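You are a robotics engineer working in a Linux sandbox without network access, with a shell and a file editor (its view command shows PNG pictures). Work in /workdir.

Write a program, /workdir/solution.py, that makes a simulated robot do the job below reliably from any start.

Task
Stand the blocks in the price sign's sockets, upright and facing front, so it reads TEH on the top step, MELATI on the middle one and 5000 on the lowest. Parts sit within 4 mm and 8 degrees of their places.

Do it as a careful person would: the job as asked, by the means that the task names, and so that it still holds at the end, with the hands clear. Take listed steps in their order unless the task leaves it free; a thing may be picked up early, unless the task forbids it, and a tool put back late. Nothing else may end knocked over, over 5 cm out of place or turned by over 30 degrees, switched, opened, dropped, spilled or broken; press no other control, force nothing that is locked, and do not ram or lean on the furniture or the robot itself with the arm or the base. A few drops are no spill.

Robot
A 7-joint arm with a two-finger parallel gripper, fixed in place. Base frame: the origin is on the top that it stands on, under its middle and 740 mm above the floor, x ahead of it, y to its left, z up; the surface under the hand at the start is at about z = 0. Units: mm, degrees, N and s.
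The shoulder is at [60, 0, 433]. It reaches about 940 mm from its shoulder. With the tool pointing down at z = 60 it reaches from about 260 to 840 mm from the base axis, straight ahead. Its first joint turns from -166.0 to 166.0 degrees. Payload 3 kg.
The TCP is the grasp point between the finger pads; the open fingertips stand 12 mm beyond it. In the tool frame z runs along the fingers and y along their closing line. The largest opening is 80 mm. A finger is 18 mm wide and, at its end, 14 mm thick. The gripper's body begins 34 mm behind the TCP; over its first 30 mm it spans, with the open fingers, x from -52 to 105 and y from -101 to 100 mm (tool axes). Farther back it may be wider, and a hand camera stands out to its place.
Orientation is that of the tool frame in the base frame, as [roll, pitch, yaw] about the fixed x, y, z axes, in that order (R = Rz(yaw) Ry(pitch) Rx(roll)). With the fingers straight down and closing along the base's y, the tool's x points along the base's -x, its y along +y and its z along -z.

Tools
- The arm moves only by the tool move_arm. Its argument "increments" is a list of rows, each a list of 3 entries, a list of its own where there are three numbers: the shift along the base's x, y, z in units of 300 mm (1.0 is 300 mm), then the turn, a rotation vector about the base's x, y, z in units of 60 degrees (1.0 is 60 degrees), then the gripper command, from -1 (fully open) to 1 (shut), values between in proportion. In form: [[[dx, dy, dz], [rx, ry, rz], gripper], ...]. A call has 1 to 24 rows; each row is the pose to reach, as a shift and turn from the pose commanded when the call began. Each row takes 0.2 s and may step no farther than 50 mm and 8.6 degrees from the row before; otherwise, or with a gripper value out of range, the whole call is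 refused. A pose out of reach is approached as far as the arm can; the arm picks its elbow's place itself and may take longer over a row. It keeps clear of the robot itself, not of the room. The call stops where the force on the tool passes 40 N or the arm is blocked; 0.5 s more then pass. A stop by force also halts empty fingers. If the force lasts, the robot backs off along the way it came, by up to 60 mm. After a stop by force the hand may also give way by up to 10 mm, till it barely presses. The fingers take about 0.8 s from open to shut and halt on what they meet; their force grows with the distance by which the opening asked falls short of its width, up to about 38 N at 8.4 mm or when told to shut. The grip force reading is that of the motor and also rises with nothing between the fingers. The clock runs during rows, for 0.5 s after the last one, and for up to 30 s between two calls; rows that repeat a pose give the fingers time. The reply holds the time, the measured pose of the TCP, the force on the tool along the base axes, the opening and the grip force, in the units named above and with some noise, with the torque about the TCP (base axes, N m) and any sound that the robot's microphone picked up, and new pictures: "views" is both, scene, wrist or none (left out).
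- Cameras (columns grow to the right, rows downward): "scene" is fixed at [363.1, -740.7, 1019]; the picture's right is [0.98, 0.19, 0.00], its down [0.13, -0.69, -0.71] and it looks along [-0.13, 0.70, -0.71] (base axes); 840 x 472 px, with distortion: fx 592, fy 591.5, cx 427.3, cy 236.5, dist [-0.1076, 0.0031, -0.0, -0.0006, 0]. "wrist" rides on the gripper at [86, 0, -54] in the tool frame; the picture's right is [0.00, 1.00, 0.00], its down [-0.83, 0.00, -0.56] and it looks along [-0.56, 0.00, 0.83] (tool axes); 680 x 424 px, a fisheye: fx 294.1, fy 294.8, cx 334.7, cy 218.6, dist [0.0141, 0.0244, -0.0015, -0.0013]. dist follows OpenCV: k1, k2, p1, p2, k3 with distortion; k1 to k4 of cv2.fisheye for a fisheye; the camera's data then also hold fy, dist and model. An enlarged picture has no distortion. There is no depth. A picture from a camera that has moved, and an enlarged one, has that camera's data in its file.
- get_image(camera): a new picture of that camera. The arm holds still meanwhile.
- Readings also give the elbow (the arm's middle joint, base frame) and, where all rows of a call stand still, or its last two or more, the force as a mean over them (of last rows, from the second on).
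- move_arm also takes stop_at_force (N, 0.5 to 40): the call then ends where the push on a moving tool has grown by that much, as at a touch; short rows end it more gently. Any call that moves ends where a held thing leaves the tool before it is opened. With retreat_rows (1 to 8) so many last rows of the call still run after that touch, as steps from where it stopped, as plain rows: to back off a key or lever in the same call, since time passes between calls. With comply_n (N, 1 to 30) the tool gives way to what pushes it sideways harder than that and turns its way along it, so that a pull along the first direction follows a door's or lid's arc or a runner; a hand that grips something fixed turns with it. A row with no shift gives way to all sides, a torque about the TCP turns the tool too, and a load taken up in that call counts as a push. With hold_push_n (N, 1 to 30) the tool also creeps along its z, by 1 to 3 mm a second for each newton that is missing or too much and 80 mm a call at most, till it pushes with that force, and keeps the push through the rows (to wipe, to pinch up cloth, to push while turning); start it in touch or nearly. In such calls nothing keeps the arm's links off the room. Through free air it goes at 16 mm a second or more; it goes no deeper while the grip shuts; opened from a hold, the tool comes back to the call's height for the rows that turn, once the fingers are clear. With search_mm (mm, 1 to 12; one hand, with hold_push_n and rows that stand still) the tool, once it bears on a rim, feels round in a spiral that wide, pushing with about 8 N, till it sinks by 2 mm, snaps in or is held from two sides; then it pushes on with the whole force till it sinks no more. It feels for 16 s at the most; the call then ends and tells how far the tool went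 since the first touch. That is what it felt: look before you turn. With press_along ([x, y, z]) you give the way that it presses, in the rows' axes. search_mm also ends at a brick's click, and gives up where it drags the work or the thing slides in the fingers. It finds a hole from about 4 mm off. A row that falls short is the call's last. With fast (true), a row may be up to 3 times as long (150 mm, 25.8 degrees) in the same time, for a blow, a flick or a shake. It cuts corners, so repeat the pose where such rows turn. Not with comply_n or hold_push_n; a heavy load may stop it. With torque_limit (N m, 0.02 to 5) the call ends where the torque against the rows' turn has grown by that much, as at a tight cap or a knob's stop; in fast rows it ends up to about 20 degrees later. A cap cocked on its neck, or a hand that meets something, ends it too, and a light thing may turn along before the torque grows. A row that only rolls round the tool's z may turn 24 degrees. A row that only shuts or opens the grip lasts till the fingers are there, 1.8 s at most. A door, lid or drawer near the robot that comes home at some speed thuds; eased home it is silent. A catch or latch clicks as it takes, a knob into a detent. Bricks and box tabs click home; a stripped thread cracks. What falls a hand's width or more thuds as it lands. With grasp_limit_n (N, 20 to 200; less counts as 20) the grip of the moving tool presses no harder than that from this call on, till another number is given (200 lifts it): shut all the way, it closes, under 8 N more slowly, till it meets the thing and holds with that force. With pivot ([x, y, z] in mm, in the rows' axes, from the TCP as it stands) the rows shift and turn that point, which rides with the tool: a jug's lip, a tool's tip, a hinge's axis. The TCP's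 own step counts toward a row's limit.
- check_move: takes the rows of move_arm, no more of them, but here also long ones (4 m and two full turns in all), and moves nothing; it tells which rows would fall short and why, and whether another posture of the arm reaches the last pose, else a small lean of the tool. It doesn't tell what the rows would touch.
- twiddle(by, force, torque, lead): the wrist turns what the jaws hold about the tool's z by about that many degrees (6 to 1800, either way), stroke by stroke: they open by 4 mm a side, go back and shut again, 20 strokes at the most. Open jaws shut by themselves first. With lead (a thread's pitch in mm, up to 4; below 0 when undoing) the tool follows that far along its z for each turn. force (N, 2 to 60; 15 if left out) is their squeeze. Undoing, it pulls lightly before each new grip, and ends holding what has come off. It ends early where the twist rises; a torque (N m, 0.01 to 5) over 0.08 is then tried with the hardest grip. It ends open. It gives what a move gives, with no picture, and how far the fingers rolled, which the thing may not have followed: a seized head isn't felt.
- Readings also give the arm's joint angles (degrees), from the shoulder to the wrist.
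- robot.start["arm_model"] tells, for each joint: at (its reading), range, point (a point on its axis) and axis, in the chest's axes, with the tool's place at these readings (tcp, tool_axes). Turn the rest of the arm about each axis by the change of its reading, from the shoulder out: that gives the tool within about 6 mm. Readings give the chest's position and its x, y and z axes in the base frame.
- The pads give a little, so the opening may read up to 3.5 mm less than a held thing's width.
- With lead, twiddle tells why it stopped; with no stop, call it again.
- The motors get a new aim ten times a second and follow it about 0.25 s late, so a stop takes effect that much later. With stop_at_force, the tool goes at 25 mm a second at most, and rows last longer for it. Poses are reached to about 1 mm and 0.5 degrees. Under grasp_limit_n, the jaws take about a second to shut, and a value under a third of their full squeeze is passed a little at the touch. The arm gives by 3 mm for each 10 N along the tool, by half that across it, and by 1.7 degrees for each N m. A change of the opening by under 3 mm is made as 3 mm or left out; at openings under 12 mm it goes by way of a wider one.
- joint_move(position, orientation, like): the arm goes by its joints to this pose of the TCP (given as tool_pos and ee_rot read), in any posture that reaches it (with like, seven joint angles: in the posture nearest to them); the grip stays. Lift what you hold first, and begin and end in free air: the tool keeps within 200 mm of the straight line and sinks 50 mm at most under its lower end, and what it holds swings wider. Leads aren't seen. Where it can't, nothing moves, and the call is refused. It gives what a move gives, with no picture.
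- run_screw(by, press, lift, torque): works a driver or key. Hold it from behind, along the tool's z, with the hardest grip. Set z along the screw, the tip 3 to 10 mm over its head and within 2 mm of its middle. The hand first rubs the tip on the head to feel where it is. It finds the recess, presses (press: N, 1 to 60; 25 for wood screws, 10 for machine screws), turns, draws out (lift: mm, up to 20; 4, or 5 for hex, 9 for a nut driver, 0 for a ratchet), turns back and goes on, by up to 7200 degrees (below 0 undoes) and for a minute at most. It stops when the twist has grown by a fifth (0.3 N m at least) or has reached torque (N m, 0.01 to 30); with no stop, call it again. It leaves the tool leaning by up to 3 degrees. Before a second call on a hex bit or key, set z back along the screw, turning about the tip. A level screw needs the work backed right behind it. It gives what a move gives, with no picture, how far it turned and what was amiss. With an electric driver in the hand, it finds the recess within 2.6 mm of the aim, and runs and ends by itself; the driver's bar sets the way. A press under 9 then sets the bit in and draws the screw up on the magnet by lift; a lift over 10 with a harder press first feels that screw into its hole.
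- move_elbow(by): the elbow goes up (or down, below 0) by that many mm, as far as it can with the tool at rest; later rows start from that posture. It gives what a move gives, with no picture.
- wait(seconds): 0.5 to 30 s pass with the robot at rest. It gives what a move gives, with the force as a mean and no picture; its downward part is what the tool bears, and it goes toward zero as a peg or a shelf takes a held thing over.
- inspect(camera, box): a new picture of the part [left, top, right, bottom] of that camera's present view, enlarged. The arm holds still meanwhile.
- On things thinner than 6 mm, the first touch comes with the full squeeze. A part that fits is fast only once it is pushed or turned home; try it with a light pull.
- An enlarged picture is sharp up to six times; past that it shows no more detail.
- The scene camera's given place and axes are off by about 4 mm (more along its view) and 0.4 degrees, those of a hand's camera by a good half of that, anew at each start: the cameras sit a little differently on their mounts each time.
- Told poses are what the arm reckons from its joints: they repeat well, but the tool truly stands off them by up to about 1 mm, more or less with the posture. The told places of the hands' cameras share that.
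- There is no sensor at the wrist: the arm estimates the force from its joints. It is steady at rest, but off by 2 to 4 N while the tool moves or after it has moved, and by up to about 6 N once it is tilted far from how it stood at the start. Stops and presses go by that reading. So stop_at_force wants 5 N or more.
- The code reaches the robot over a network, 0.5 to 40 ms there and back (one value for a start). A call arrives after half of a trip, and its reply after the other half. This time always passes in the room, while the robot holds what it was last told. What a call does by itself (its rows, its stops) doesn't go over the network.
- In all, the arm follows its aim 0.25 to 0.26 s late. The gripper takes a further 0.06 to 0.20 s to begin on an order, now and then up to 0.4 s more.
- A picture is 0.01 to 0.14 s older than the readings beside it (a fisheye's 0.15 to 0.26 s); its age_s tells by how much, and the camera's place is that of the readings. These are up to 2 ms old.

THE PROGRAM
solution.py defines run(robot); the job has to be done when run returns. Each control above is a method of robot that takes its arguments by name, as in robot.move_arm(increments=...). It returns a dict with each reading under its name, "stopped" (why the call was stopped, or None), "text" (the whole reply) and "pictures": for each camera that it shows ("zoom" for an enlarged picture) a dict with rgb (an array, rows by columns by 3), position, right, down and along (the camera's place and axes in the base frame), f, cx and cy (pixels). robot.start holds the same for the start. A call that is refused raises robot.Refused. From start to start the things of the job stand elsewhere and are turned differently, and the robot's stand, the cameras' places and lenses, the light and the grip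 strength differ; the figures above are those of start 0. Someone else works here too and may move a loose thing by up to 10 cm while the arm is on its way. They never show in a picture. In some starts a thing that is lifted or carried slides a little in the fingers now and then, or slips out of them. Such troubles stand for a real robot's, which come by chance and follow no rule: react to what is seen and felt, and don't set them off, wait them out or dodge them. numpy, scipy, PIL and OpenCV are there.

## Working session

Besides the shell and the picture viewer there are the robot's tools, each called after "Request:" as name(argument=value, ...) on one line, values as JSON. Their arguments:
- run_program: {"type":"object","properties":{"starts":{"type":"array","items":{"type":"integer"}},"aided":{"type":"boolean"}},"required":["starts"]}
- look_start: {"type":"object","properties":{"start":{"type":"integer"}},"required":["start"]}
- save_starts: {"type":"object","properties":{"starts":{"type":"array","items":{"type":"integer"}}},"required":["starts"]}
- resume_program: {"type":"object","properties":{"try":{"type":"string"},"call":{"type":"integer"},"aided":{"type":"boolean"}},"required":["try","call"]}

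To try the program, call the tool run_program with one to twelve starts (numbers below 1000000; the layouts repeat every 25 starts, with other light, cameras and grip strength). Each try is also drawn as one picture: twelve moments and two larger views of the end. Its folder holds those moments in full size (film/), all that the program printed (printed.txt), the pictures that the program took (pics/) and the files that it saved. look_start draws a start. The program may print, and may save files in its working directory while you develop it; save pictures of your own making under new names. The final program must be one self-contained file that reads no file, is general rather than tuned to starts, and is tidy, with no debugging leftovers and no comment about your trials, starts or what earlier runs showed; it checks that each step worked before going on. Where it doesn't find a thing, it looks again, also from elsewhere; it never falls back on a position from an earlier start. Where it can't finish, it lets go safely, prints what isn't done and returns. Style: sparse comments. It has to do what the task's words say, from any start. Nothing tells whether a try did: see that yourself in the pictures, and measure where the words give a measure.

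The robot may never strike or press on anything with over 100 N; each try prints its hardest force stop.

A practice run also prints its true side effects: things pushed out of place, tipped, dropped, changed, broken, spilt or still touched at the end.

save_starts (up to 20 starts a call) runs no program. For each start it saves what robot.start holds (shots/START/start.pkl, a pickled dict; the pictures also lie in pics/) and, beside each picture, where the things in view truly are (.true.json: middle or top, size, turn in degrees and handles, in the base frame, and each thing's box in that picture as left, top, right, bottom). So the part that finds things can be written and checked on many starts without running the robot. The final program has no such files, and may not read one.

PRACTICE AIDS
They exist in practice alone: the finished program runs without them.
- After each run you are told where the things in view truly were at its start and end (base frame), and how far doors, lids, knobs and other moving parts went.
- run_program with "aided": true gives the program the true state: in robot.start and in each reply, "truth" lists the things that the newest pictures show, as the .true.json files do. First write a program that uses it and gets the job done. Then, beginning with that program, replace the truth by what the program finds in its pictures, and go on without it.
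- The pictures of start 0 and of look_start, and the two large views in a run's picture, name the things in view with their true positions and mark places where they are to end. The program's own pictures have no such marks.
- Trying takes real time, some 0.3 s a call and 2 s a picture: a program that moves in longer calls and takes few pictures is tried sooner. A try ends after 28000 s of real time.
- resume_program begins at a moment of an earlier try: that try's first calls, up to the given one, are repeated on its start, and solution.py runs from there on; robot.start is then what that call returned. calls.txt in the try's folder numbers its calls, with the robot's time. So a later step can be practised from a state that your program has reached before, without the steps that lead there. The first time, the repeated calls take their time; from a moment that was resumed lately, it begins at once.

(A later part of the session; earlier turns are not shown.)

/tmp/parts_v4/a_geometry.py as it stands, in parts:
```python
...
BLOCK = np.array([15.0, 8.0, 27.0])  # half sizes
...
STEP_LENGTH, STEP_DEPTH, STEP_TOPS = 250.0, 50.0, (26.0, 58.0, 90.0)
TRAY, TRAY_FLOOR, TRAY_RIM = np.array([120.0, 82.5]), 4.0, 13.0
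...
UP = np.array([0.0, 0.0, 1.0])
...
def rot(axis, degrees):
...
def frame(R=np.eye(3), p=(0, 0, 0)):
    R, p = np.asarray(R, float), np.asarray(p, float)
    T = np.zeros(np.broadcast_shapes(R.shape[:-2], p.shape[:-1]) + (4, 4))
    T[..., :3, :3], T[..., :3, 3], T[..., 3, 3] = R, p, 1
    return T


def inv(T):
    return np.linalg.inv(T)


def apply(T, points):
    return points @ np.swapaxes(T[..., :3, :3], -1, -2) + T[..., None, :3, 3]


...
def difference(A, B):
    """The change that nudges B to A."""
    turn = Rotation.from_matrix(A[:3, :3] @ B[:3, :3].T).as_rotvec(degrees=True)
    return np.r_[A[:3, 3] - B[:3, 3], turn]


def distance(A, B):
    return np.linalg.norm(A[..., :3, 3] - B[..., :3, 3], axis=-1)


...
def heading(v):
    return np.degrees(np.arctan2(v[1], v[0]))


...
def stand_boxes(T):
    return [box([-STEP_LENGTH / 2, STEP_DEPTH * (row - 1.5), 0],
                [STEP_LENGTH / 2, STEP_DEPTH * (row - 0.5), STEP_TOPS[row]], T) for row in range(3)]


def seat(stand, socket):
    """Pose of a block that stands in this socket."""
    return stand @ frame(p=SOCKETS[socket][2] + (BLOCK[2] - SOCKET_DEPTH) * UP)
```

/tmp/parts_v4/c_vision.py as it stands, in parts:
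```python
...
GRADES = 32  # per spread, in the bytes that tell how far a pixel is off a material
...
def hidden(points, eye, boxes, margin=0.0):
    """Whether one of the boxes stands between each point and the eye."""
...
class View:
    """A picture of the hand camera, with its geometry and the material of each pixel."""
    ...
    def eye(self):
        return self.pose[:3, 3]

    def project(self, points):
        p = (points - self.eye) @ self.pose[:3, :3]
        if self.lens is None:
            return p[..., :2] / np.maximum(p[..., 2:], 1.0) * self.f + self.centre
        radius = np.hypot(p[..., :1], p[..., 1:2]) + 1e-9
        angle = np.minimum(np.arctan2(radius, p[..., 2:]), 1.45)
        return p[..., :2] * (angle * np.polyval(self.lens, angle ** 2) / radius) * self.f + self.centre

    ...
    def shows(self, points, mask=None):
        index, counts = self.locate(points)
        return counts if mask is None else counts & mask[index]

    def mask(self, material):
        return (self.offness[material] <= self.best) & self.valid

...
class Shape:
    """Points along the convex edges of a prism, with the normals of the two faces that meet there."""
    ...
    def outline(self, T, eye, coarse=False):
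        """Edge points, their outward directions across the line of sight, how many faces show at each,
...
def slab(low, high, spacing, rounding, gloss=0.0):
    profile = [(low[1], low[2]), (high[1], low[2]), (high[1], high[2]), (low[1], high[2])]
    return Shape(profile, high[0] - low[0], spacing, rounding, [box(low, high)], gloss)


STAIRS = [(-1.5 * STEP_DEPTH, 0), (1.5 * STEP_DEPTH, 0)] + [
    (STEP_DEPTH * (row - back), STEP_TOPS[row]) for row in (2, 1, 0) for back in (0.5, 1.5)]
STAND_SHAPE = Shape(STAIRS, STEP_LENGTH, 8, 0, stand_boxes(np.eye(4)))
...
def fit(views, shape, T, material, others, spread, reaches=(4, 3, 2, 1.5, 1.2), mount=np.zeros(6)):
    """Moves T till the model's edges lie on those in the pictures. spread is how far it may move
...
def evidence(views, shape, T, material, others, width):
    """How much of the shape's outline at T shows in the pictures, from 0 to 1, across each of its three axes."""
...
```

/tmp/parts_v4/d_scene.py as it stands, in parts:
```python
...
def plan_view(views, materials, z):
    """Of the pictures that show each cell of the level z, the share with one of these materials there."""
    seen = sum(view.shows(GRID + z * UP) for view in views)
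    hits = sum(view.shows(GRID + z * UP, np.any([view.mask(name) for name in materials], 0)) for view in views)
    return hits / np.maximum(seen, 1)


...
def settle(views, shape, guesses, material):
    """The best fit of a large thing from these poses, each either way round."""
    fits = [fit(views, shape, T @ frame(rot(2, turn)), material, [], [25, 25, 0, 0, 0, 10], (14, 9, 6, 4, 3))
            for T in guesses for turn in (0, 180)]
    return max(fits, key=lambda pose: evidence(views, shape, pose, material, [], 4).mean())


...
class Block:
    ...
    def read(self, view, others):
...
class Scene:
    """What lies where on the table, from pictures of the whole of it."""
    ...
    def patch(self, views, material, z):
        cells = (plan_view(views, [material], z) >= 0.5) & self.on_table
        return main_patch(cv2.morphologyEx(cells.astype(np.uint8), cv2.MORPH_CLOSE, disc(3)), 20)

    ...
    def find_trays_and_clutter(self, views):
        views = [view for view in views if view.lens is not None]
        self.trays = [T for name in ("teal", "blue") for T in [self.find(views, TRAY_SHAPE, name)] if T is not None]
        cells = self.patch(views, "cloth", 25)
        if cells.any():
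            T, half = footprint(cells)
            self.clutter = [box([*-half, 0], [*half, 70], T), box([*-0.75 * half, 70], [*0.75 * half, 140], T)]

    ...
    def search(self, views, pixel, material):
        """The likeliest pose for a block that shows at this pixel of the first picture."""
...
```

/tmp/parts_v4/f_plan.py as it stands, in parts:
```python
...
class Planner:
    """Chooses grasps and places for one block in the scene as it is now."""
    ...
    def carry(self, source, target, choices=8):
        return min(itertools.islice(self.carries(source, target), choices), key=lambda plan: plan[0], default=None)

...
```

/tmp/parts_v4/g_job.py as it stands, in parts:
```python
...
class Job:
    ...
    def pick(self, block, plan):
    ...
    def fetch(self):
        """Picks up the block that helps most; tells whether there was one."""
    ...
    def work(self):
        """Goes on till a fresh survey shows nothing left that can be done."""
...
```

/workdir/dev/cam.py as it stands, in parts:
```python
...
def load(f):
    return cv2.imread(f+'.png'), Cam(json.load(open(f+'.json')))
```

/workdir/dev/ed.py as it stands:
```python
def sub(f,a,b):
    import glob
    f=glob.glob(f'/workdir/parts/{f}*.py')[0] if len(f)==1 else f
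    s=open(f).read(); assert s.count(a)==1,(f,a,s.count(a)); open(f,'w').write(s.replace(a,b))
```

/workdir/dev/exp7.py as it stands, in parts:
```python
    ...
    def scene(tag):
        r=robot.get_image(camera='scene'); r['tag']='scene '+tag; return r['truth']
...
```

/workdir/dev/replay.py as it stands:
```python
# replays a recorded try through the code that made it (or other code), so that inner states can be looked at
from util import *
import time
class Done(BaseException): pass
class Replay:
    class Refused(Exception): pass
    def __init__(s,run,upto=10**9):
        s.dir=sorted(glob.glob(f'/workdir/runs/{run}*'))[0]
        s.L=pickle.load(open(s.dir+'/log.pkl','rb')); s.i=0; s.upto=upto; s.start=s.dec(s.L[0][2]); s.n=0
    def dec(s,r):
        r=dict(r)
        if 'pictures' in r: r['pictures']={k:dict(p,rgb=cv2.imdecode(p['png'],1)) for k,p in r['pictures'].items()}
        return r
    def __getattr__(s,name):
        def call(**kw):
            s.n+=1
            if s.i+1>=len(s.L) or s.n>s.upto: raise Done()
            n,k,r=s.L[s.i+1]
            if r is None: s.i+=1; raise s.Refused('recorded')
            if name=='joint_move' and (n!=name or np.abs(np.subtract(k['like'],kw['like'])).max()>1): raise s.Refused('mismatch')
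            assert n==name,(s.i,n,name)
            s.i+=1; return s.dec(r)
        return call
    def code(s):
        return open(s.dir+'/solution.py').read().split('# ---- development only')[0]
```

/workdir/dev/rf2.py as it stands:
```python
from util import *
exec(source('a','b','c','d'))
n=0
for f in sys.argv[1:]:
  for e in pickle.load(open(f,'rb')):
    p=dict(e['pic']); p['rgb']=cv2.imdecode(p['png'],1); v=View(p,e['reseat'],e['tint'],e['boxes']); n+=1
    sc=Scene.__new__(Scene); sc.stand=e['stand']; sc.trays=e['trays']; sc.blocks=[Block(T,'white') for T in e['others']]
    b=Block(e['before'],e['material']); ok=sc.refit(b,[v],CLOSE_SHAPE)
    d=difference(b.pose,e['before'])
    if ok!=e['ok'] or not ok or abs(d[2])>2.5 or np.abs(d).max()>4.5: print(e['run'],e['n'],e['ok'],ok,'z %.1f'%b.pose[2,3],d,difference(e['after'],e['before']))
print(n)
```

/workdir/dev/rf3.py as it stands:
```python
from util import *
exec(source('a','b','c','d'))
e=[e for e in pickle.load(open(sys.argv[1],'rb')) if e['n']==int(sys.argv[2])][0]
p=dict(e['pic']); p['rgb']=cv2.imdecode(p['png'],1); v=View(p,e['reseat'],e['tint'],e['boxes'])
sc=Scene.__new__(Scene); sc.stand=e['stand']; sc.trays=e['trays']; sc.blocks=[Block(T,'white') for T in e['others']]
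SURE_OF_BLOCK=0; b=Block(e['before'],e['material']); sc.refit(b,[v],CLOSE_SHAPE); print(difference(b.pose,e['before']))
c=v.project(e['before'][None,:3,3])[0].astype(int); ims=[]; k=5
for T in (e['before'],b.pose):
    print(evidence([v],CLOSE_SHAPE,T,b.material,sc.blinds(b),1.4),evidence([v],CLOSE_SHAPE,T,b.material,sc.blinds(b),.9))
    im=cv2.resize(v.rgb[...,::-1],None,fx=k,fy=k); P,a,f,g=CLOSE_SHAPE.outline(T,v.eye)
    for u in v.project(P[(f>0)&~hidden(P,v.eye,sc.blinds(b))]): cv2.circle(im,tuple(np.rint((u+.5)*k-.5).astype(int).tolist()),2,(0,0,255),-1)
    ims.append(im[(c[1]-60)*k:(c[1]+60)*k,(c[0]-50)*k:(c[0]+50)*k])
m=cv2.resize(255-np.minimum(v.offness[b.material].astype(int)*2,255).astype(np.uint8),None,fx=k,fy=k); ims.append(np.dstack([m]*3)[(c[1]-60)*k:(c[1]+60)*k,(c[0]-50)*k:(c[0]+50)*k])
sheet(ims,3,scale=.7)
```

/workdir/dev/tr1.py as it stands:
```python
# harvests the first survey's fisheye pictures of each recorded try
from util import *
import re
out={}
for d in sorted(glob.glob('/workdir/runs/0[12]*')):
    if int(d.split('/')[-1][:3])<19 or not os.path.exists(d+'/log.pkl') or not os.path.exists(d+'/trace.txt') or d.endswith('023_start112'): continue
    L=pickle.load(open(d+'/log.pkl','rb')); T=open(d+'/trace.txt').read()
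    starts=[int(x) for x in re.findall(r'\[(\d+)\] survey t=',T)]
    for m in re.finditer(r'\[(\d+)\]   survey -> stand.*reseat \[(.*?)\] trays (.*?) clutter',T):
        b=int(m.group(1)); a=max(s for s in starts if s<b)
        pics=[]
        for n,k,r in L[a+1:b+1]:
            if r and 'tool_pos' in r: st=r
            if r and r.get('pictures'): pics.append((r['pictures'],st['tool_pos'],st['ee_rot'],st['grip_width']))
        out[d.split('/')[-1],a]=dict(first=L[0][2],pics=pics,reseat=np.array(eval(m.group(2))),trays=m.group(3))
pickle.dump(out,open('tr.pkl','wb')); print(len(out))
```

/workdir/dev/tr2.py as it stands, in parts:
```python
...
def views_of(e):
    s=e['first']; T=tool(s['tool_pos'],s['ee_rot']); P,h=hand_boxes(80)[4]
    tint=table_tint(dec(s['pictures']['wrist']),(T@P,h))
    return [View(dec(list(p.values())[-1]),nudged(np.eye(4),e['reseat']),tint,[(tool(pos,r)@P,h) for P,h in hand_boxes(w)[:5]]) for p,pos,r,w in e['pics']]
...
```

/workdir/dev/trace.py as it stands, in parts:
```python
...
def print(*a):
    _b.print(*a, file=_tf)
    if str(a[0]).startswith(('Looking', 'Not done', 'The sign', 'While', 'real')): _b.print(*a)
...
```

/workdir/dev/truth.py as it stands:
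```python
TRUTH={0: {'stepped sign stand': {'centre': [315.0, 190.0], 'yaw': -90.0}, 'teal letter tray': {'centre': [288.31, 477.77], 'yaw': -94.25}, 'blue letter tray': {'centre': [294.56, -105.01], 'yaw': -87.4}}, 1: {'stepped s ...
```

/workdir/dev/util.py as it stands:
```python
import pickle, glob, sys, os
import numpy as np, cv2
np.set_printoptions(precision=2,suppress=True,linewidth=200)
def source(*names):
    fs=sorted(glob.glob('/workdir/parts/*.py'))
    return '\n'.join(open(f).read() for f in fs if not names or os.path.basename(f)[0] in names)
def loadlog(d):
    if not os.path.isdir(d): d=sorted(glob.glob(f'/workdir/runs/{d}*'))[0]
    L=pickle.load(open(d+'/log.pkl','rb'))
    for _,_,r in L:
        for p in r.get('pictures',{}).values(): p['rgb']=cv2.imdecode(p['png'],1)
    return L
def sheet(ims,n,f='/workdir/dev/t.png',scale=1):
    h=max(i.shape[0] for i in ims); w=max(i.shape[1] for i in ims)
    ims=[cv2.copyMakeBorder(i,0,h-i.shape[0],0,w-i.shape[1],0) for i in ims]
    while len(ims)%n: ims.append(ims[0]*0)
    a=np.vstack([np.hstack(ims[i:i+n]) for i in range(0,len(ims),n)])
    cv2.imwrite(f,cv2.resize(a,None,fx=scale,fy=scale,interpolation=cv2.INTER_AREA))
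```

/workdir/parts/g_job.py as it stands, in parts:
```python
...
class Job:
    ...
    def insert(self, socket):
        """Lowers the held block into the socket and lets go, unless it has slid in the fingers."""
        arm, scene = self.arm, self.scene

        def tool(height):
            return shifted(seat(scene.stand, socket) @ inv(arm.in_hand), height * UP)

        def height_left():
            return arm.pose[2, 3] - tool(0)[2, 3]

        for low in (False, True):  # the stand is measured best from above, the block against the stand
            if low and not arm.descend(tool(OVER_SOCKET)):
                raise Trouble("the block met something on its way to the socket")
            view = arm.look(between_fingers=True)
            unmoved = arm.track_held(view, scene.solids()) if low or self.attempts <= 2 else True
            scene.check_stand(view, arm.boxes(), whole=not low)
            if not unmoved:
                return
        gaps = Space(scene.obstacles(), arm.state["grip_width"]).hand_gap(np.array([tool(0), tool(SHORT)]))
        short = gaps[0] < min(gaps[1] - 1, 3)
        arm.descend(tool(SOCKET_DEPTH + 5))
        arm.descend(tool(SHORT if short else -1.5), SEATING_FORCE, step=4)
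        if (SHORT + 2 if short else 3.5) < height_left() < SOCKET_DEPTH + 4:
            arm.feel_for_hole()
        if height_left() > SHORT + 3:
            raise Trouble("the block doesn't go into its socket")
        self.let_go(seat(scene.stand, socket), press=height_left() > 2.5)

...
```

```bash
cd /workdir; python3 dev/sum.py 028
```

```text
===== 028_start1012 refused 3 looks 7 surveys 2
[25]   refit 5 True [-2.4  0.9 -1.2  2.6  4.3  1. ] ev [0.99, 0.98, 0.98]
[35] let_go block off [-0.2  0.   4.8 -0.   0.1 -0.3] force [1.0, 0.7, -0.8] press True
[45]   refit 0 True [-0.7  0.8 -2.7  2.1  3.8 -0.3] ev [0.98, 0.98, 0.97]
[118]   held False vs picked [-0.6  0.4 -3.9 -0.  -2.8 -0. ] ev [0.93, 0.91, 0.92]
[121]   held False vs picked [ 0. -0. -0. -0.  0.  0.] ev [0.52, 0.95, 0.39]
[125]   held False vs picked [-0.3  0.4 -4.3 -0.  -2.8 -0. ] ev [0.93, 0.9, 0.92]
[130]   held True vs picked [-0.3  0.6 -4.3 -0.  -2.8  0. ] ev [0.97, 0.97, 0.97]
[132] feel_for_hole z 87.3
[133]   feel_for_hole -> z 85.3
The sign reads TEH MELATI 5000.
real 852 s, cpu 57 s, 261 MB
least evidence refit/stand/held [0.9, 0.5, 0.25]
===== 028_start1018 refused 5 looks 7 surveys 3
[62] pick t=134 0 [256.  20.  31.] cost 115 x [ 0.   6.5 21. ] tilt 30 play 16 q [ 14. -11. -10. 171.  -1.  50.   3.] rest [500. 340.  27.] y-45.0 up[0.0, 0.0, 1.0]
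[131]   held True vs picked [-2.9  0.1 -1.  -0.   0.5 -0. ] ev [0.85, 0.88, 0.79]
[133]   held True vs picked [-2.8  0.2 -1.4 -0.   0.5 -0. ] ev [0.98, 0.99, 0.95]
   after [158] pick t=328 T [322. 582.  31.] cost 25 y [ 0.  0. 21.] tilt 0 play 16 q [ 65.  33.   1. 107.  -1.  40. -1
Looking again: the stand is no longer where it was.
The sign reads TEH MELATI 5000.
real 844 s, cpu 62 s, 223 MB
least evidence refit/stand/held [0.89, 0.43, 0.33]
===== 028_start1019 refused 5 looks 19 surveys 5
[53] pick t=115 5 [362. 792.  31.] cost 139 y [ 6.  0. 15.] tilt 30 play 16 q [ 60.  62.  12.  68.  -0.  22. -21.] rest [ 60. 480.  27.] y-90.0 up[0.0, 0.0, 1.0]
[85] pick t=184 0 [258.  29.  31.] cost 113 x [ 0.   6.5 21. ] tilt 30 play 16 q [ 12. -10.  -6. 170.   1.  50.   3.] rest [ 60. 480.  27.] y0.0 up[0.0, 0.0, 1.0]
[140]   held False vs picked [ 0.7  0.3 -2.2  0.  -3.1 -0. ] ev [0.78, 0.97, 0.86]
[142]   held True vs picked [ 0.8 -0.1 -2.3  0.  -3.1 -0. ] ev [0.67, 0.92, 0.82]
[144]   held False vs picked [ 0.  0. -0.  0. -0. -0.] ev [0.62, 0.98, 0.44]
The sign reads TEH MELATI 5000.
real 1260 s, cpu 201 s, 271 MB
least evidence refit/stand/held [0.93, 0.52, 0.19]
===== 028_start1022 refused 4 looks 24 surveys 6
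   after [37] pick t=78 0 [691. 317.  31.] cost 28 y [ 0.  0. 21.] tilt 0 play 16 q [ 24.  44.   3.  88.  -2.  48. -33.
Looking again: the block has slipped out of the fingers.
[107]   held False vs picked [-1.7 -0.1  4.4  0.  -6.7  0. ] ev [1.0, 1.0, 0.99]
[109]   held True vs picked [-2.7 -0.9  6.   0.  -6.4  0. ] ev [1.0, 1.0, 0.99]
[111]   held True vs picked [-3.  -0.7  5.9  0.  -6.4  0. ] ev [1.0, 1.0, 0.99]
[113] let_go block off [ 0.2  0.4  5.   0.2 -0.2  0.1] force [0.2, 1.1, 1.9] press True
   after [120] pick t=243 M [768. 277.  31.] cost 29 y [ 0.  0. 15.] tilt 0 play 16 q [ 21.  55.   0.  69.  -0.  56. -4
Looking again: the block has slipped out of the fingers.
   after [218] pick t=432 T [711. 175.  31.] cost 24 y [ 0.  0. 15.] tilt 0 play 16 q [ 16.  39.  -2.  98.   1.  43. -5
Looking again: the block has slipped out of the fingers.
   after [243] pick t=478 T [712. 178.  31.] cost 30 y [ 0.  0. 15.] tilt 0 play 16 q [ 14.  39.   2.  97.  -1.  43. -4
Looking again: the block has slipped out of the fingers.
[348] pick t=676 T [683. 115.  28.] cost 138 y [ -6.   0. -15.] tilt 70 play 16 q [-15.  51.  11.  90.  57.  81.  39.] rest [400. 340.  15.] y-45.0 up[0.71, -0.71, 0.0]
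The sign reads TEH MELATI 5000.
real 1173 s, cpu 118 s, 325 MB
least evidence refit/stand/held [0.9, 0.59, 0.55]
===== 028_start1045 refused 2 looks 12 surveys 3
[33]   held True vs picked [-1.4  0.7  0.3 -0.  -1.1  0. ] ev [0.97, 1.0, 0.95]
   after [121] pick t=249 L [681. 296.  31.] cost 28 y [ 6.  0. 15.] tilt 0 play 16 q [ 25.  40.  -0.  96.   0.  44. -1
Looking again: the block has slipped out of the fingers.
[201] pick t=407 A [ 165. -180.   31.] cost 126 x [ 0.   6.5 21. ] tilt 30 play 16 q [-53.  -9.  -2. 169. -10.  50.  -6.] rest [ 520. -180.   27.] y-90.0 up[0.0, 0.0, 1.0]
The sign reads TEH MELATI 5000.
real 932 s, cpu 82 s, 281 MB
least evidence refit/stand/held [0.93, 0.48, 0.58]
===== 028_start1051 refused 4 looks 13 surveys 3
[124]   held False vs picked [ 3.7 -0.2 -1.8  0.  -2.4 -0. ] ev [0.72, 0.99, 0.82]
[126]   held True vs picked [ 3.6  0.1 -1.4  0.  -2.4 -0. ] ev [0.77, 0.99, 0.81]
[128]   held False vs picked [ 0.  0. -0.  0. -0. -0.] ev [0.94, 0.98, 0.91]
   after [154] pick t=308 I [338.  47.  31.] cost 82 y [ 0.  0. 15.] tilt 20 play 16 q [129.  37. -87. 171.  47.  29. -
Looking again: the block has slipped out of the fingers.
[219] pick t=440 A [255. -13.  32.] cost 128 x [ 0.   6.5 21. ] tilt 39 play 16 q [-19.  -4.  18. 165.  -1.  59.  -3.] rest [ 60. 480.  27.] y0.0 up[0.0, 0.0, 1.0]
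The sign reads TEH MELATI 5000.
real 1001 s, cpu 103 s, 328 MB
least evidence refit/stand/held [0.78, 0.53, 0.38]
```

View /workdir/runs/028_start1019/film.png

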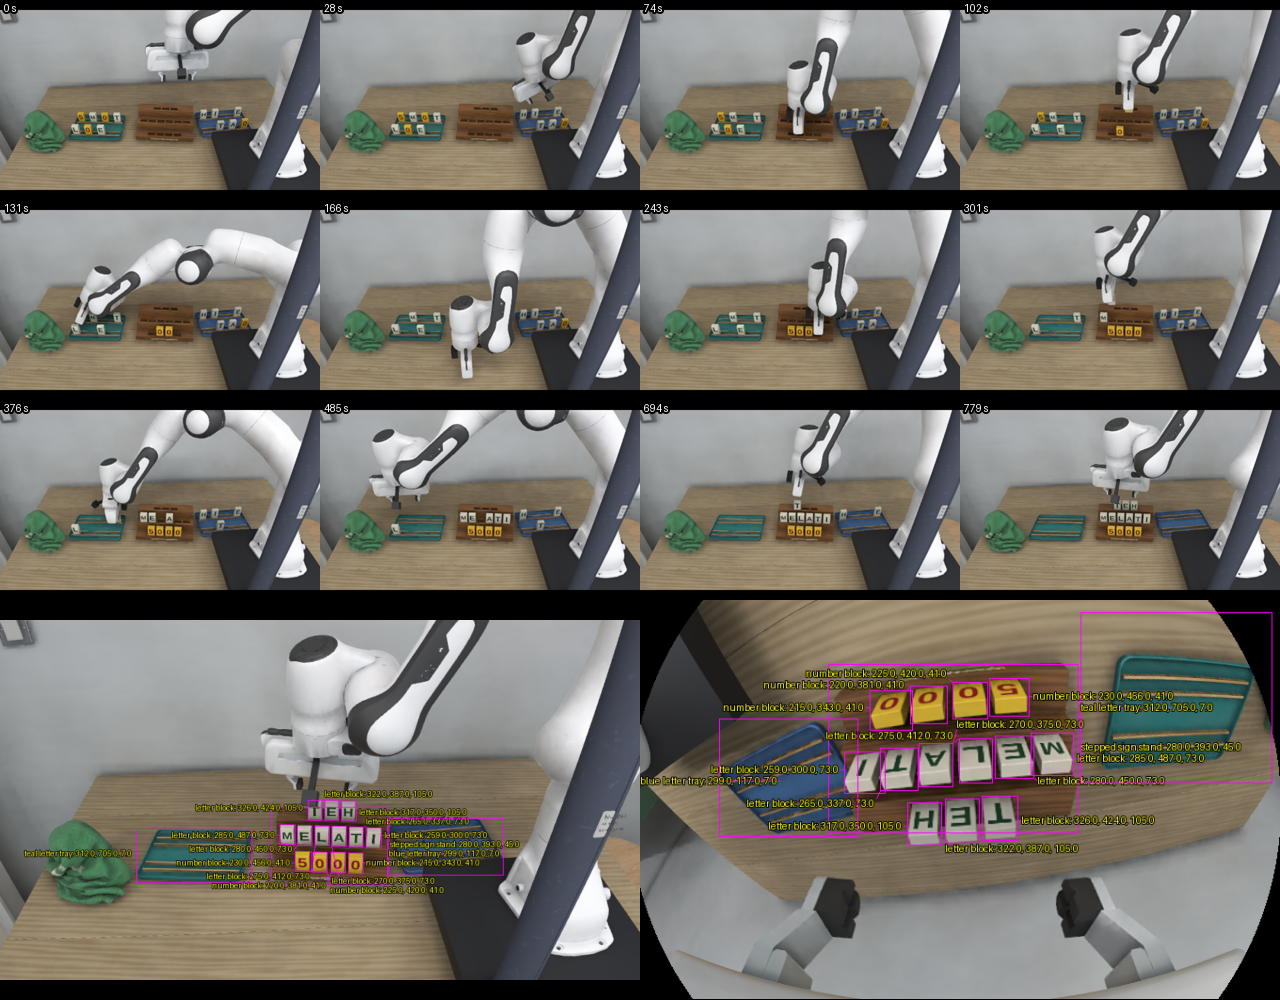

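```bash
cd /workdir; grep -n -E "survey|  L |pick t=[0-9]+ L" runs/028_start1019/trace.txt | cut -c1-400; grep -B6 "stand is no longer" runs/028_start1018/trace.txt | cut -c1-200
```

```text
1:[0] survey t=0
7:[23]   survey -> stand [280.8 393.   -0. ] y-97.7 up[0.0, 0.0, 1.0] tight [] reseat [-1.13, 1.41, 1.18, -0.07, 0.02, 0.01] trays ['[314.5 705.8  -0. ] y-95.4 up[-0.0, -0.0, 1.0]', '[300.6 116.1  -0. ] y91.7 up[0.0, -0.0, 1.0]'] clutter [(array([273., 948.]), array([140.,  89.]))] wall 680 y90
17:      L 0.96 [276.2 798.   31. ] y-94.2 up[-0.0, -0.0, 1.0] k=None
122:[205] survey t=426
127:[225]   survey -> stand [280.8 393.   -0. ] y-97.9 up[-0.0, 0.0, 1.0] tight [] reseat [-1.19, 1.03, 1.16, -0.09, 0.01, 0.06] trays ['[313.4 706.8  -0. ] y-95.3 up[0.0, -0.0, 1.0]', '[299.8 116.   -0. ] y91.9 up[0.0, -0.0, 1.0]'] clutter [(array([272., 942.]), array([136.,  89.]))] wall 680 y90
138:      L 0.96 [276.1 797.8  31. ] y-94.4 up[-0.0, -0.0, 1.0] k=None
141:[225] survey t=490
146:[246]   survey -> stand [281. 393.   0.] y-97.8 up[-0.0, 0.0, 1.0] tight [] reseat [-1.32, 1.17, 1.08, -0.12, 0.0, 0.06] trays ['[313.5 706.7  -0. ] y-95.2 up[0.0, -0.0, 1.0]', '[300.7 116.1  -0. ] y92.1 up[0.0, -0.0, 1.0]'] clutter [(array([264., 909.]), array([100.,  83.]))] wall 681 y90
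159:      L 0.95 [276.6 797.9  31. ] y-94.2 up[-0.0, -0.0, 1.0] k=None
160:[246] survey t=558
165:[267]   survey -> stand [281. 393.  -0.] y-97.8 up[-0.0, 0.0, 1.0] tight [] reseat [-1.35, 1.25, 1.13, -0.1, 0.05, 0.08] trays ['[313.1 706.4  -0. ] y-95.1 up[0.0, 0.0, 1.0]', '[299.9 116.1  -0. ] y91.5 up[0.0, -0.0, 1.0]'] clutter [(array([270., 948.]), array([122.,  95.]))] wall 681 y90
177:      L 0.95 [276.7 798.5  31. ] y-93.9 up[-0.0, -0.0, 1.0] k=None
179:[267] pick t=626 L [277. 799.  31.] cost 85 y [ 0.  0. 21.] tilt 20 play 16 q [66. 60. 12. 66. -9. 35. -9.] rest None
218:[336] survey t=757
221:[349]   survey -> stand [280.8 392.9  -0. ] y-97.8 up[-0.0, 0.0, 1.0] tight [] reseat [-1.51, 1.23, 1.08, -0.08, 0.05, 0.04] trays ['[313. 706.  -0.] y-95.0 up[0.0, -0.0, 1.0]', '[299.5 115.8  -0. ] y92.2 up[-0.0, -0.0, 1.0]'] clutter [(array([272., 935.]), array([115.,  92.]))] wall 684 y90
228:      L 0.96 [275.8 412.4  73. ] y-97.8 up[0.0, -0.0, 1.0] k=6
[166]   held True vs picked [ 0.  0.  0.  0. -0. -0.] ev [0.61, 0.98, 0.54]
[166]   stand [-0.1  0.3 -0.1] ev [0.53, 0.86, 0.81]
[168]   held True vs picked [ 0.  0.  0.  0. -0. -0.] ev [0.96, 0.98, 0.94]
[168]   stand [0. 0. 0.] ev [0.53, 0.73, 0.81]
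[170] let_go block off [ 0.1 -0.2 -0.1 -0.1  0.1  0.2] force [-0.3, -0.5, 5.1] press False
[173]   stand [0. 0. 0.] ev [0.43, 0.84, 0.74]
Looking again: the stand is no longer where it was.
```

```bash
cd /workdir/dev; cat > cl1.py <<'EOF'
from tr2 import *
import re
run=sys.argv[1]; d=sorted(glob.glob(f'/workdir/runs/{run}*'))[0]
L=pickle.load(open(d+'/log.pkl','rb')); T=open(d+'/trace.txt').read()
reseat=np.array(eval(re.search(r'reseat (\[.*?\])',T).group(1)))
pics=[(r['pictures'],r['tool_pos'],r['ee_rot'],r['grip_width']) for n,k,r in L[1:] if r and 'wrist' in r.get('pictures',{}) and r['grip_width']>31.5]
V=views_of(dict(first=L[0][2],pics=pics,reseat=reseat)); print(len(V))
sc=Scene(V[:3],[]); sc.find_trays_and_clutter(V[:8]); C,h=sc.clutter[0]; print(C[:3,3],h)
g=np.dstack(np.meshgrid(np.arange(-250,250,2.),np.arange(-250,250,2.))); g=np.dstack([g+C[:2,3],0*g[...,0]]); ims=[]
for z in (0,15,30,45,60,80,100,120):
    seen=sum(v.shows(g+z*UP,v.mask('cloth')|v.mask('table')|v.mask('teal')) for v in V); hit=sum(v.shows(g+z*UP,v.mask('cloth')) for v in V)
    im=np.dstack([(255*(hit/np.maximum(seen,1))**4).astype(np.uint8)]*3).copy()
    for B,hh in sc.clutter:
        if abs(z-B[2,3])<=hh[2]: cv2.polylines(im,[((apply(B,np.array([[1,1,0],[1,-1,0],[-1,-1,0],[-1,1,0]])*hh)[:,:2]-C[:2,3]+250)/2).astype(np.int32)],True,(0,0,255))
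    cv2.polylines(im,[((apply(sc.trays[0],np.array([[1,1,0],[1,-1,0],[-1,-1,0],[-1,1,0]])*[*TRAY,0])[:,:2]-C[:2,3]+250)/2).astype(np.int32)],True,(255,255,0))
    cv2.putText(im,str(z),(5,20),0,.6,(0,0,255),2); ims.append(im)
for z in (0,10,25):
    ims.append(np.dstack([(255*sum(v.shows(g+z*UP,v.mask('cloth')) for v in V[:8])/np.maximum(sum(v.shows(g+z*UP) for v in V[:8]),1)).astype(np.uint8)]*3))
sheet(ims,4,scale=1.2)
EOF
python3 cl1.py 028_start1019
```

```text
53
[269.44 938.74  35.  ] [122.29  91.92  35.  ]
```

View /workdir/dev/t.png

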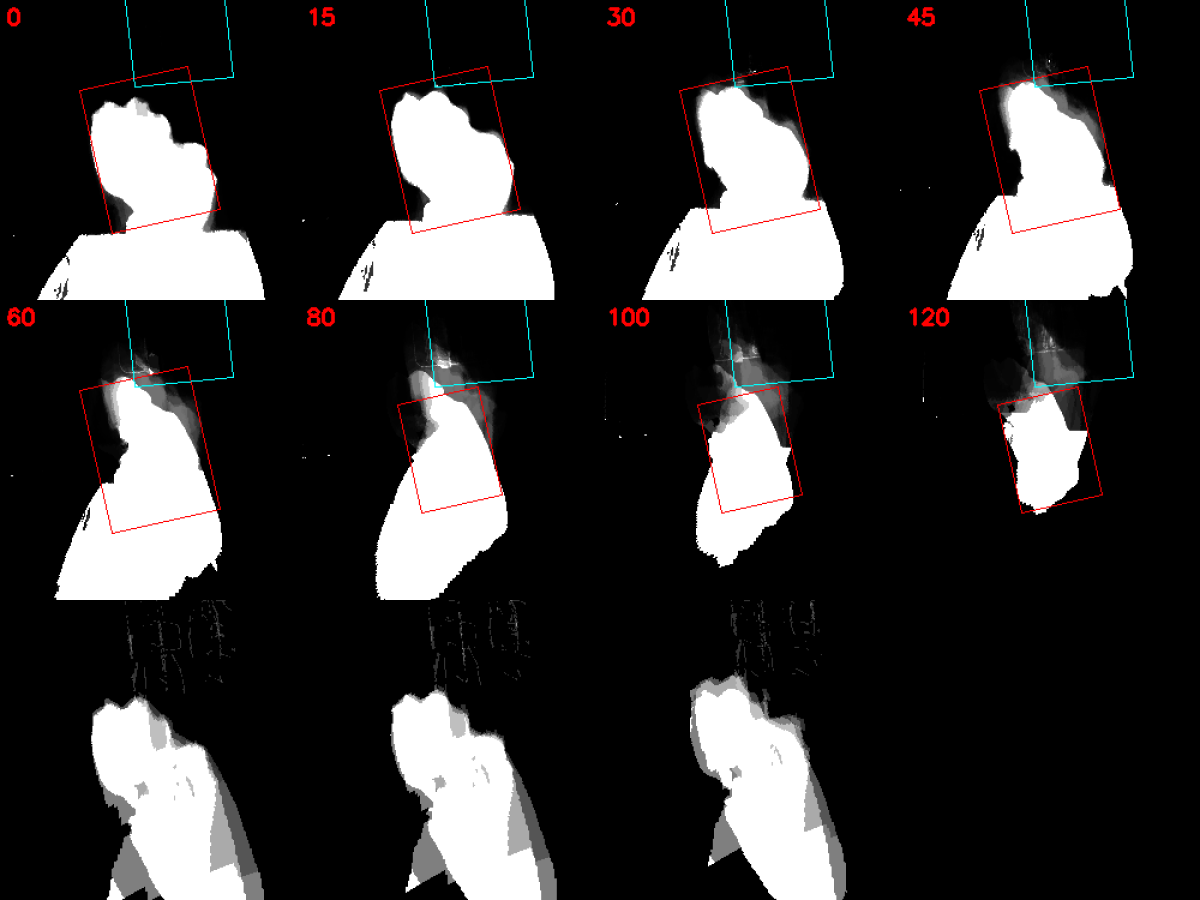

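```bash
cd /workdir/dev; cat > st1.py <<'EOF'
# saves the inputs of every check_stand
from replay import *
for run in sys.argv[1:]:
    R=Replay(run); G={'print':lambda *a:None}; exec(R.code(),G); out=[]
    job=G['Job'](R); f=G['Scene'].check_stand
    def cs(s,view,others,whole):
        a=job.arm; p=dict(a.state['pictures']['wrist']); p.pop('rgb')
        out.append(dict(run=run,n=R.i,pic=p,reseat=a.reseat,tint=a.tint,boxes=others,whole=whole,stand=s.stand,trays=s.trays,blocks=[b.pose for b in s.blocks]))
        return f(s,view,others,whole)
    G['Scene'].check_stand=cs
    try: job.work()
    except (Done,AssertionError) as e: print('ended',repr(e))
    print(run,R.i,len(R.L),len(out)); pickle.dump(out,open(f'st_{run}.pkl','wb'))
EOF
python3 st1.py 028_start1018 028_start1012 027_start1015 & python3 st1.py 028_start1045 027_start112 027_start1016; wait
cat > st2.py <<'EOF'
from util import *
exec(source('a','b','c','d'))
def sv(e):
    p=dict(e['pic']); p['rgb']=cv2.imdecode(p['png'],1); return View(p,e['reseat'],e['tint'],e['boxes'][4:5]), e['boxes']+[(T,BLOCK) for T in e['blocks']]
if __name__=='__main__':
  ims=[]
  for f in sys.argv[1:]:
    E=[e for e in pickle.load(open(f,'rb')) if e['whole']]
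    ev=lambda e,v,o: evidence([v],STAND_SHAPE,e['stand'],'stand',o,2)
    e=min(E,key=lambda e:ev(e,*sv(e))[:2].min()); v,o=sv(e); print(e['run'],e['n'],ev(e,v,o))
    im=v.rgb[...,::-1].copy(); P,a,f,g=STAND_SHAPE.outline(e['stand'],v.eye)
    m=np.dstack([(255*np.exp(((v.best/GRADES)**2-(np.maximum(v.offness['stand'],v.best)/GRADES)**2)/4)).astype(np.uint8)]*3).copy()
    for u,k in zip(v.project(P[(f>0)&~hidden(P,v.eye,o)]),f[(f>0)&~hidden(P,v.eye,o)]): cv2.circle(im,tuple(np.rint(u).astype(int).tolist()),1,(0,0,255) if k==1 else (0,255,0),-1)
    ims+=[im,m]
  sheet(ims,2)
EOF
python3 st2.py st_028_start1018.pkl st_028_start1045.pkl
```

```text
028_start1018 270 271 39
028_start1012 262 263 44
027_start1015 286 287 39
028_start1045 298 299 39
027_start112 279 280 45
027_start1016 264 265 39
028_start1018 196 [0.3  0.74 0.55]
028_start1045 82 [0.67 0.29 0.43]
```

View /workdir/dev/t.png

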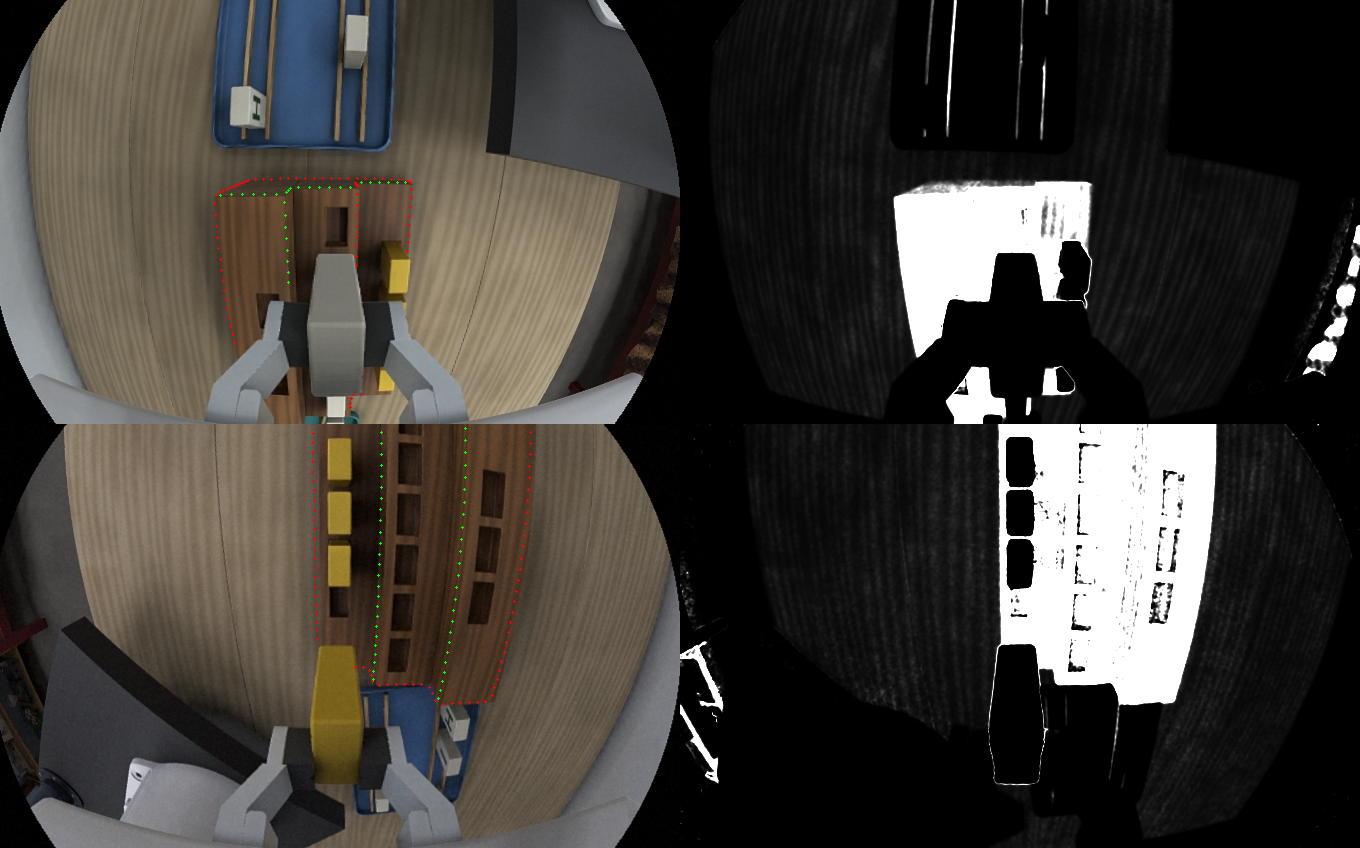

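```bash
cd /workdir/dev; cat > st3.py <<'EOF'
from st2 import *
rows=[]; rng=np.random.default_rng(0)
shapes=[STAND_SHAPE,Shape(STAIRS, STEP_LENGTH, 8, 0, stand_boxes(np.eye(4)),.3)]
for f in sys.argv[2:]:
  for e in pickle.load(open(f,'rb')):
    if not e['whole']: continue
    v,o=sv(e); r=[]; moves=[np.zeros(3)]+[rot(2,a)@[d,0,0] for d in (8,15,40) for a in (rng.choice([0,180]),rng.uniform(0,360))]
    for sh in shapes:
        out=[]
        for m in moves:
            T=fit([v],sh,e['stand']@frame(p=m),'stand',o,[3,3,0,0,0,1.5])
            if not out: T0=T
            out.append((evidence([v],sh,T,'stand',o,2)[:2].min(),distance(T,T0),distance(T,e['stand'])))
        r.append(out)
    rows.append(r)
A=np.array(rows); print(len(A))
for s in (0,1):
    print('true',np.percentile(A[:,s,0,0],[0,2,5,10,50]),'shift',np.percentile(A[:,s,0,2],[50,90,100]))
    w=A[:,s,1:].reshape(-1,3); w=w[w[:,1]>2]; print('  wrong',len(w),np.percentile(w[:,0],[50,90,95,99,100]))
EOF
python3 st3.py 0 st_028*.pkl > /tmp/a.txt & python3 st3.py 1 st_027*.pkl; wait; cat /tmp/a.txt
```

```text
84
true [0.66 0.66 0.69 0.75 0.88] shift [0.35 0.85 1.49]
  wrong 504 [0.22 0.37 0.43 0.5  0.6 ]
true [0.72 0.76 0.8  0.81 0.9 ] shift [0.33 0.78 1.48]
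  wrong 504 [0.25 0.41 0.45 0.5  0.6 ]
81
true [0.45 0.51 0.56 0.69 0.88] shift [0.39 1.24 2.57]
  wrong 485 [0.21 0.36 0.41 0.48 0.61]
true [0.5  0.75 0.77 0.8  0.89] shift [0.39 1.1  2.55]
  wrong 485 [0.24 0.38 0.43 0.5  0.61]
```

```bash
cd /workdir/dev; sed -i "s#open('tr.pkl'#open('/tmp/tr.pkl'#" tr1.py tr2.py; python3 tr1.py; cat > st4.py <<'EOF'
from tr2 import *
import tr2
D=pickle.load(open('/tmp/tr.pkl','rb')); rows=[]
for i,((run,a),e) in enumerate(D.items()):
    if i%2!=int(sys.argv[1]): continue
    k=next(j for j,p in enumerate(e['pics']) if 'zoom' in p[0]); e=dict(e,pics=e['pics'][:k],reseat=np.zeros(6)); F=views_of(e); t=TRUTH[int(run.split('start')[1])%25]['stepped sign stand']; r=[]
    for g in (0,.3):
        sh=tr2.STAND_SHAPE=Shape(STAIRS, STEP_LENGTH, 8, 0, stand_boxes(np.eye(4)),g)
        for v in F: v.pose=v.told
        sc=Scene(F[:-2],[]); T=settle(F,sh,[sc.stand],'stand')
        T=fit(F,sh,T,'stand',[],[20,20,0,0,0,10],(8,6,4,3,2,2,2),np.array([2.5,2.5,2.5,.25,.25,.25]))
        r.append([np.hypot(*(sc.stand[:2,3]-t['centre'])),*(T[:2,3]-t['centre']),(heading(T[:,0])-t['yaw']+180)%360-180,min(evidence([v],sh,T,'stand',[],2)[:2].min() for v in F[-2:]),*difference(inv(F[0].told)@F[0].pose,np.eye(4))[:3]])
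    rows.append(r)
A=np.array(rows); print(len(A))
for s in (0,1): print('min',A[:,s,:5].min(0),'max',A[:,s,:5].max(0),'std',A[:,s,:5].std(0))
print('diff',np.abs(A[:,0]-A[:,1]).max(0))
EOF
python3 st4.py 0 > /tmp/a.txt & python3 st4.py 1; wait; cat /tmp/a.txt
```

```text
51
25
min [ 0.21 -0.93 -0.77 -0.5   0.59] max [8.77 1.59 1.27 0.54 0.84] std [1.83 0.68 0.43 0.34 0.06]
min [   0.24  -74.04 -103.08   -0.48    0.23] max [128.83   1.54   1.23  28.87   0.85] std [24.88 14.57 20.19  5.65  0.11]
diff [126.71  74.71 102.7   28.34   0.37   0.72   2.29   2.39]
26
min [ 0.24 -0.97 -1.19 -0.45  0.61] max [8.58 1.54 0.84 0.8  0.84] std [1.9  0.62 0.45 0.32 0.07]
min [ 0.23 -1.   -1.16 -0.46  0.61] max [8.63 1.47 0.9  0.82 0.85] std [1.88 0.61 0.44 0.33 0.07]
diff [0.79 0.29 0.32 0.07 0.06 0.21 0.17 0.16]
```

```bash
cd /workdir/dev; sed -i 's/CLOSE_SHAPE/CLOSE_BLOCK/g' ../parts/*.py rf2.py rf3.py; cat > e1.py <<'EOF'
from ed import sub
sub('c', '''CLOSE_BLOCK = slab(-BLOCK, BLOCK, 3, 0.6, gloss=0.55)  # a block that is known to be there, seen from close by
''', '''# The same for things that are known to be there and are seen from close by.
CLOSE_STAND = Shape(STAIRS, STEP_LENGTH, 8, 0, stand_boxes(np.eye(4)), gloss=0.3)
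CLOSE_BLOCK = slab(-BLOCK, BLOCK, 3, 0.6, gloss=0.55)
''')
sub('d', '''        T = fit([view], STAND_SHAPE, self.stand, "stand", others, [3, 3, 0, 0, 0, 1.5])
        if evidence([view], STAND_SHAPE, T''', '''        T = fit([view], CLOSE_STAND, self.stand, "stand", others, [3, 3, 0, 0, 0, 1.5])
        if evidence([view], CLOSE_STAND, T''')
sub('d', '''self.patch(views, "cloth", 25)''', '''self.patch(views, "cloth")''')
sub('d', '''self.patch(views, material, 10)''', '''self.patch(views, material)''')
sub('d', '''    def patch(self, views, material, z):
        cells = (plan_view(views, [material], z) >= 0.5) & self.on_table''', '''    def patch(self, views, material):
        cells = (plan_view(views, [material], 10) >= 0.5) & self.on_table''')
sub('g', '''    def fetch(self):
''', '''    def fetch(self, spare_room=20):
''')
sub('g', '''                self.pick(block, plan)
                return True
        return False
''', '''                self.pick(block, plan)
                return True
        if not (needed and scene.clutter and spare_room):
            return False
        scene.clutter = [(T, half - spare_room) for T, half in scene.clutter]  # the cloth's boxes are generous
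        return self.fetch(0)
''')
EOF
python3 e1.py; rm e1.py
cat > cl2.py <<'EOF'
from tr2 import *
import tr2,time
exec(source('e','f'),tr2.__dict__); from tr2 import *
D=pickle.load(open('/tmp/tr.pkl','rb'))
for (run,a),e in D.items():
    if '1019' not in run: continue
    F=[v for v in views_of(e) if v.lens is not None]; sc=Scene(F[:4],[]); sc.find_trays_and_clutter(F)
    b=Block(frame(rot(2,-94.5),[276.2,798,31]),'white'); b.glyph='L'; sc.blocks=[b]; out=[]
    for trim in (0,20):
        sc.clutter=[(T,h-trim) for T,h in sc.clutter]
        p=Planner(sc,b,np.array([60,5,2,133,0,42,0.]),[]).carry(b.pose,seat(sc.stand,6)); out.append(p and round(p[0]))
    print(a,sc.clutter[0][0][:2,3],sc.clutter[0][1]+20,out)
EOF
python3 cl2.py
```

```text
0 [273.82 957.79] [121.27  91.56  35.  ] [59, 59]
205 [279.5 966.5] [139.75  86.09  35.  ] [74, 59]
225 [257.35 922.23] [91.79 85.89 35.  ] [72, 59]
246 [275.  957.5] [112.5 100.   35. ] [59, 59]
336 [275.25 953.25] [123.33  87.75  35.  ] [59, 59]
```

```bash
cd /workdir/dev; cat > e1.py <<'EOF'
from ed import sub
sub('e', '''    return best if (np.abs(shifts) > [1.8, 1.8, 3.8]).any() else picked''', '''    noise = np.array([1.8, 1.8, 3.8]) * (1 if np.allclose(last_seen, picked) else 0.5)
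    return best if (np.abs(shifts) > noise).any() else picked''')
EOF
python3 e1.py; rm e1.py; cat p5.py p6.py pl.py | cut -c1-240
```

```text
from p1 import *
def go(s,q,held=None):
    sp=Space(s.scene.room+[EVERYTHING],32,held); a=s.arm.joints
    way=sp.route(a,q,18) or sp.route(a,q,8)
    if way is None:
        ends=np.array([a,q]); print('NOROUTE',ends.round(),forward(ends)[0][:,:3,3].round(),forward(ends)[0][:,:3,2],sp.hand_gap(forward(ends)[0]),sp.arm_gap(ends)); 
    else: s.log.append('%d'%len(way))
    s.arm.joints=q
FakeJob.go=go
for n in map(int,sys.argv[1:]):
    j=FakeJob(fake_scene(n)); t0=time.time()
    while j.due() and len(j.log)<80 and j.fetch(): pass
    print(n,'left',j.unfilled(),'%.0fs'%(time.time()-t0),' '.join(j.log),flush=True)
from p1 import *
sc=fake_scene(14)
a=np.array([75,12,-61,155,-150,-22,81.]); b=np.array([-7,10,-33,159,-147,-24,15.])
sp=Space(sc.room+[EVERYTHING],32,None)
print(sp.arm_gap(np.array([a,b])))
q=np.linspace(a,b,12); print(sp.arm_gap(q), forward(q)[0][:,:3,3])
print(sp.route(a,b,8))
from vt import *
ims=[]
for n in (14,3,0,18):
    s=pickle.load(open(f'/workdir/shots/{n}/start.pkl','rb')); p=s['pictures']['scene']
    R=np.array([p['right'],p['down'],p['along']]); K=np.array([[p['f'],0,p['cx']],[0,p.get('fy',p['f']),p['cy']],[0,0,1]])
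    def pr(P): return cv2.projectPoints((P-p['position'])@R.T,np.zeros(3),np.zeros(3),K,np.array(p.get('dist',[0]*5),float))[0][:,0]
    k=3; im=cv2.resize(p['rgb'][...,::-1].copy(),None,fx=k,fy=k,interpolation=cv2.INTER_CUBIC)
    C=np.array([[-204,-136,100],[144,-136,100],[144,216,100],[-204,216,100.]])
    u=(pr(C)+.5)*k-.5; cv2.polylines(im,[u.astype(np.int32)],True,(0,0,255),1)
    c=(pr(np.array([[80,40,80.]]))[0]*k).astype(int); ims.append(im[max(c[1]-330,0):c[1]+330,max(c[0]-500,0):c[0]+400])
sheet(ims,2)
```

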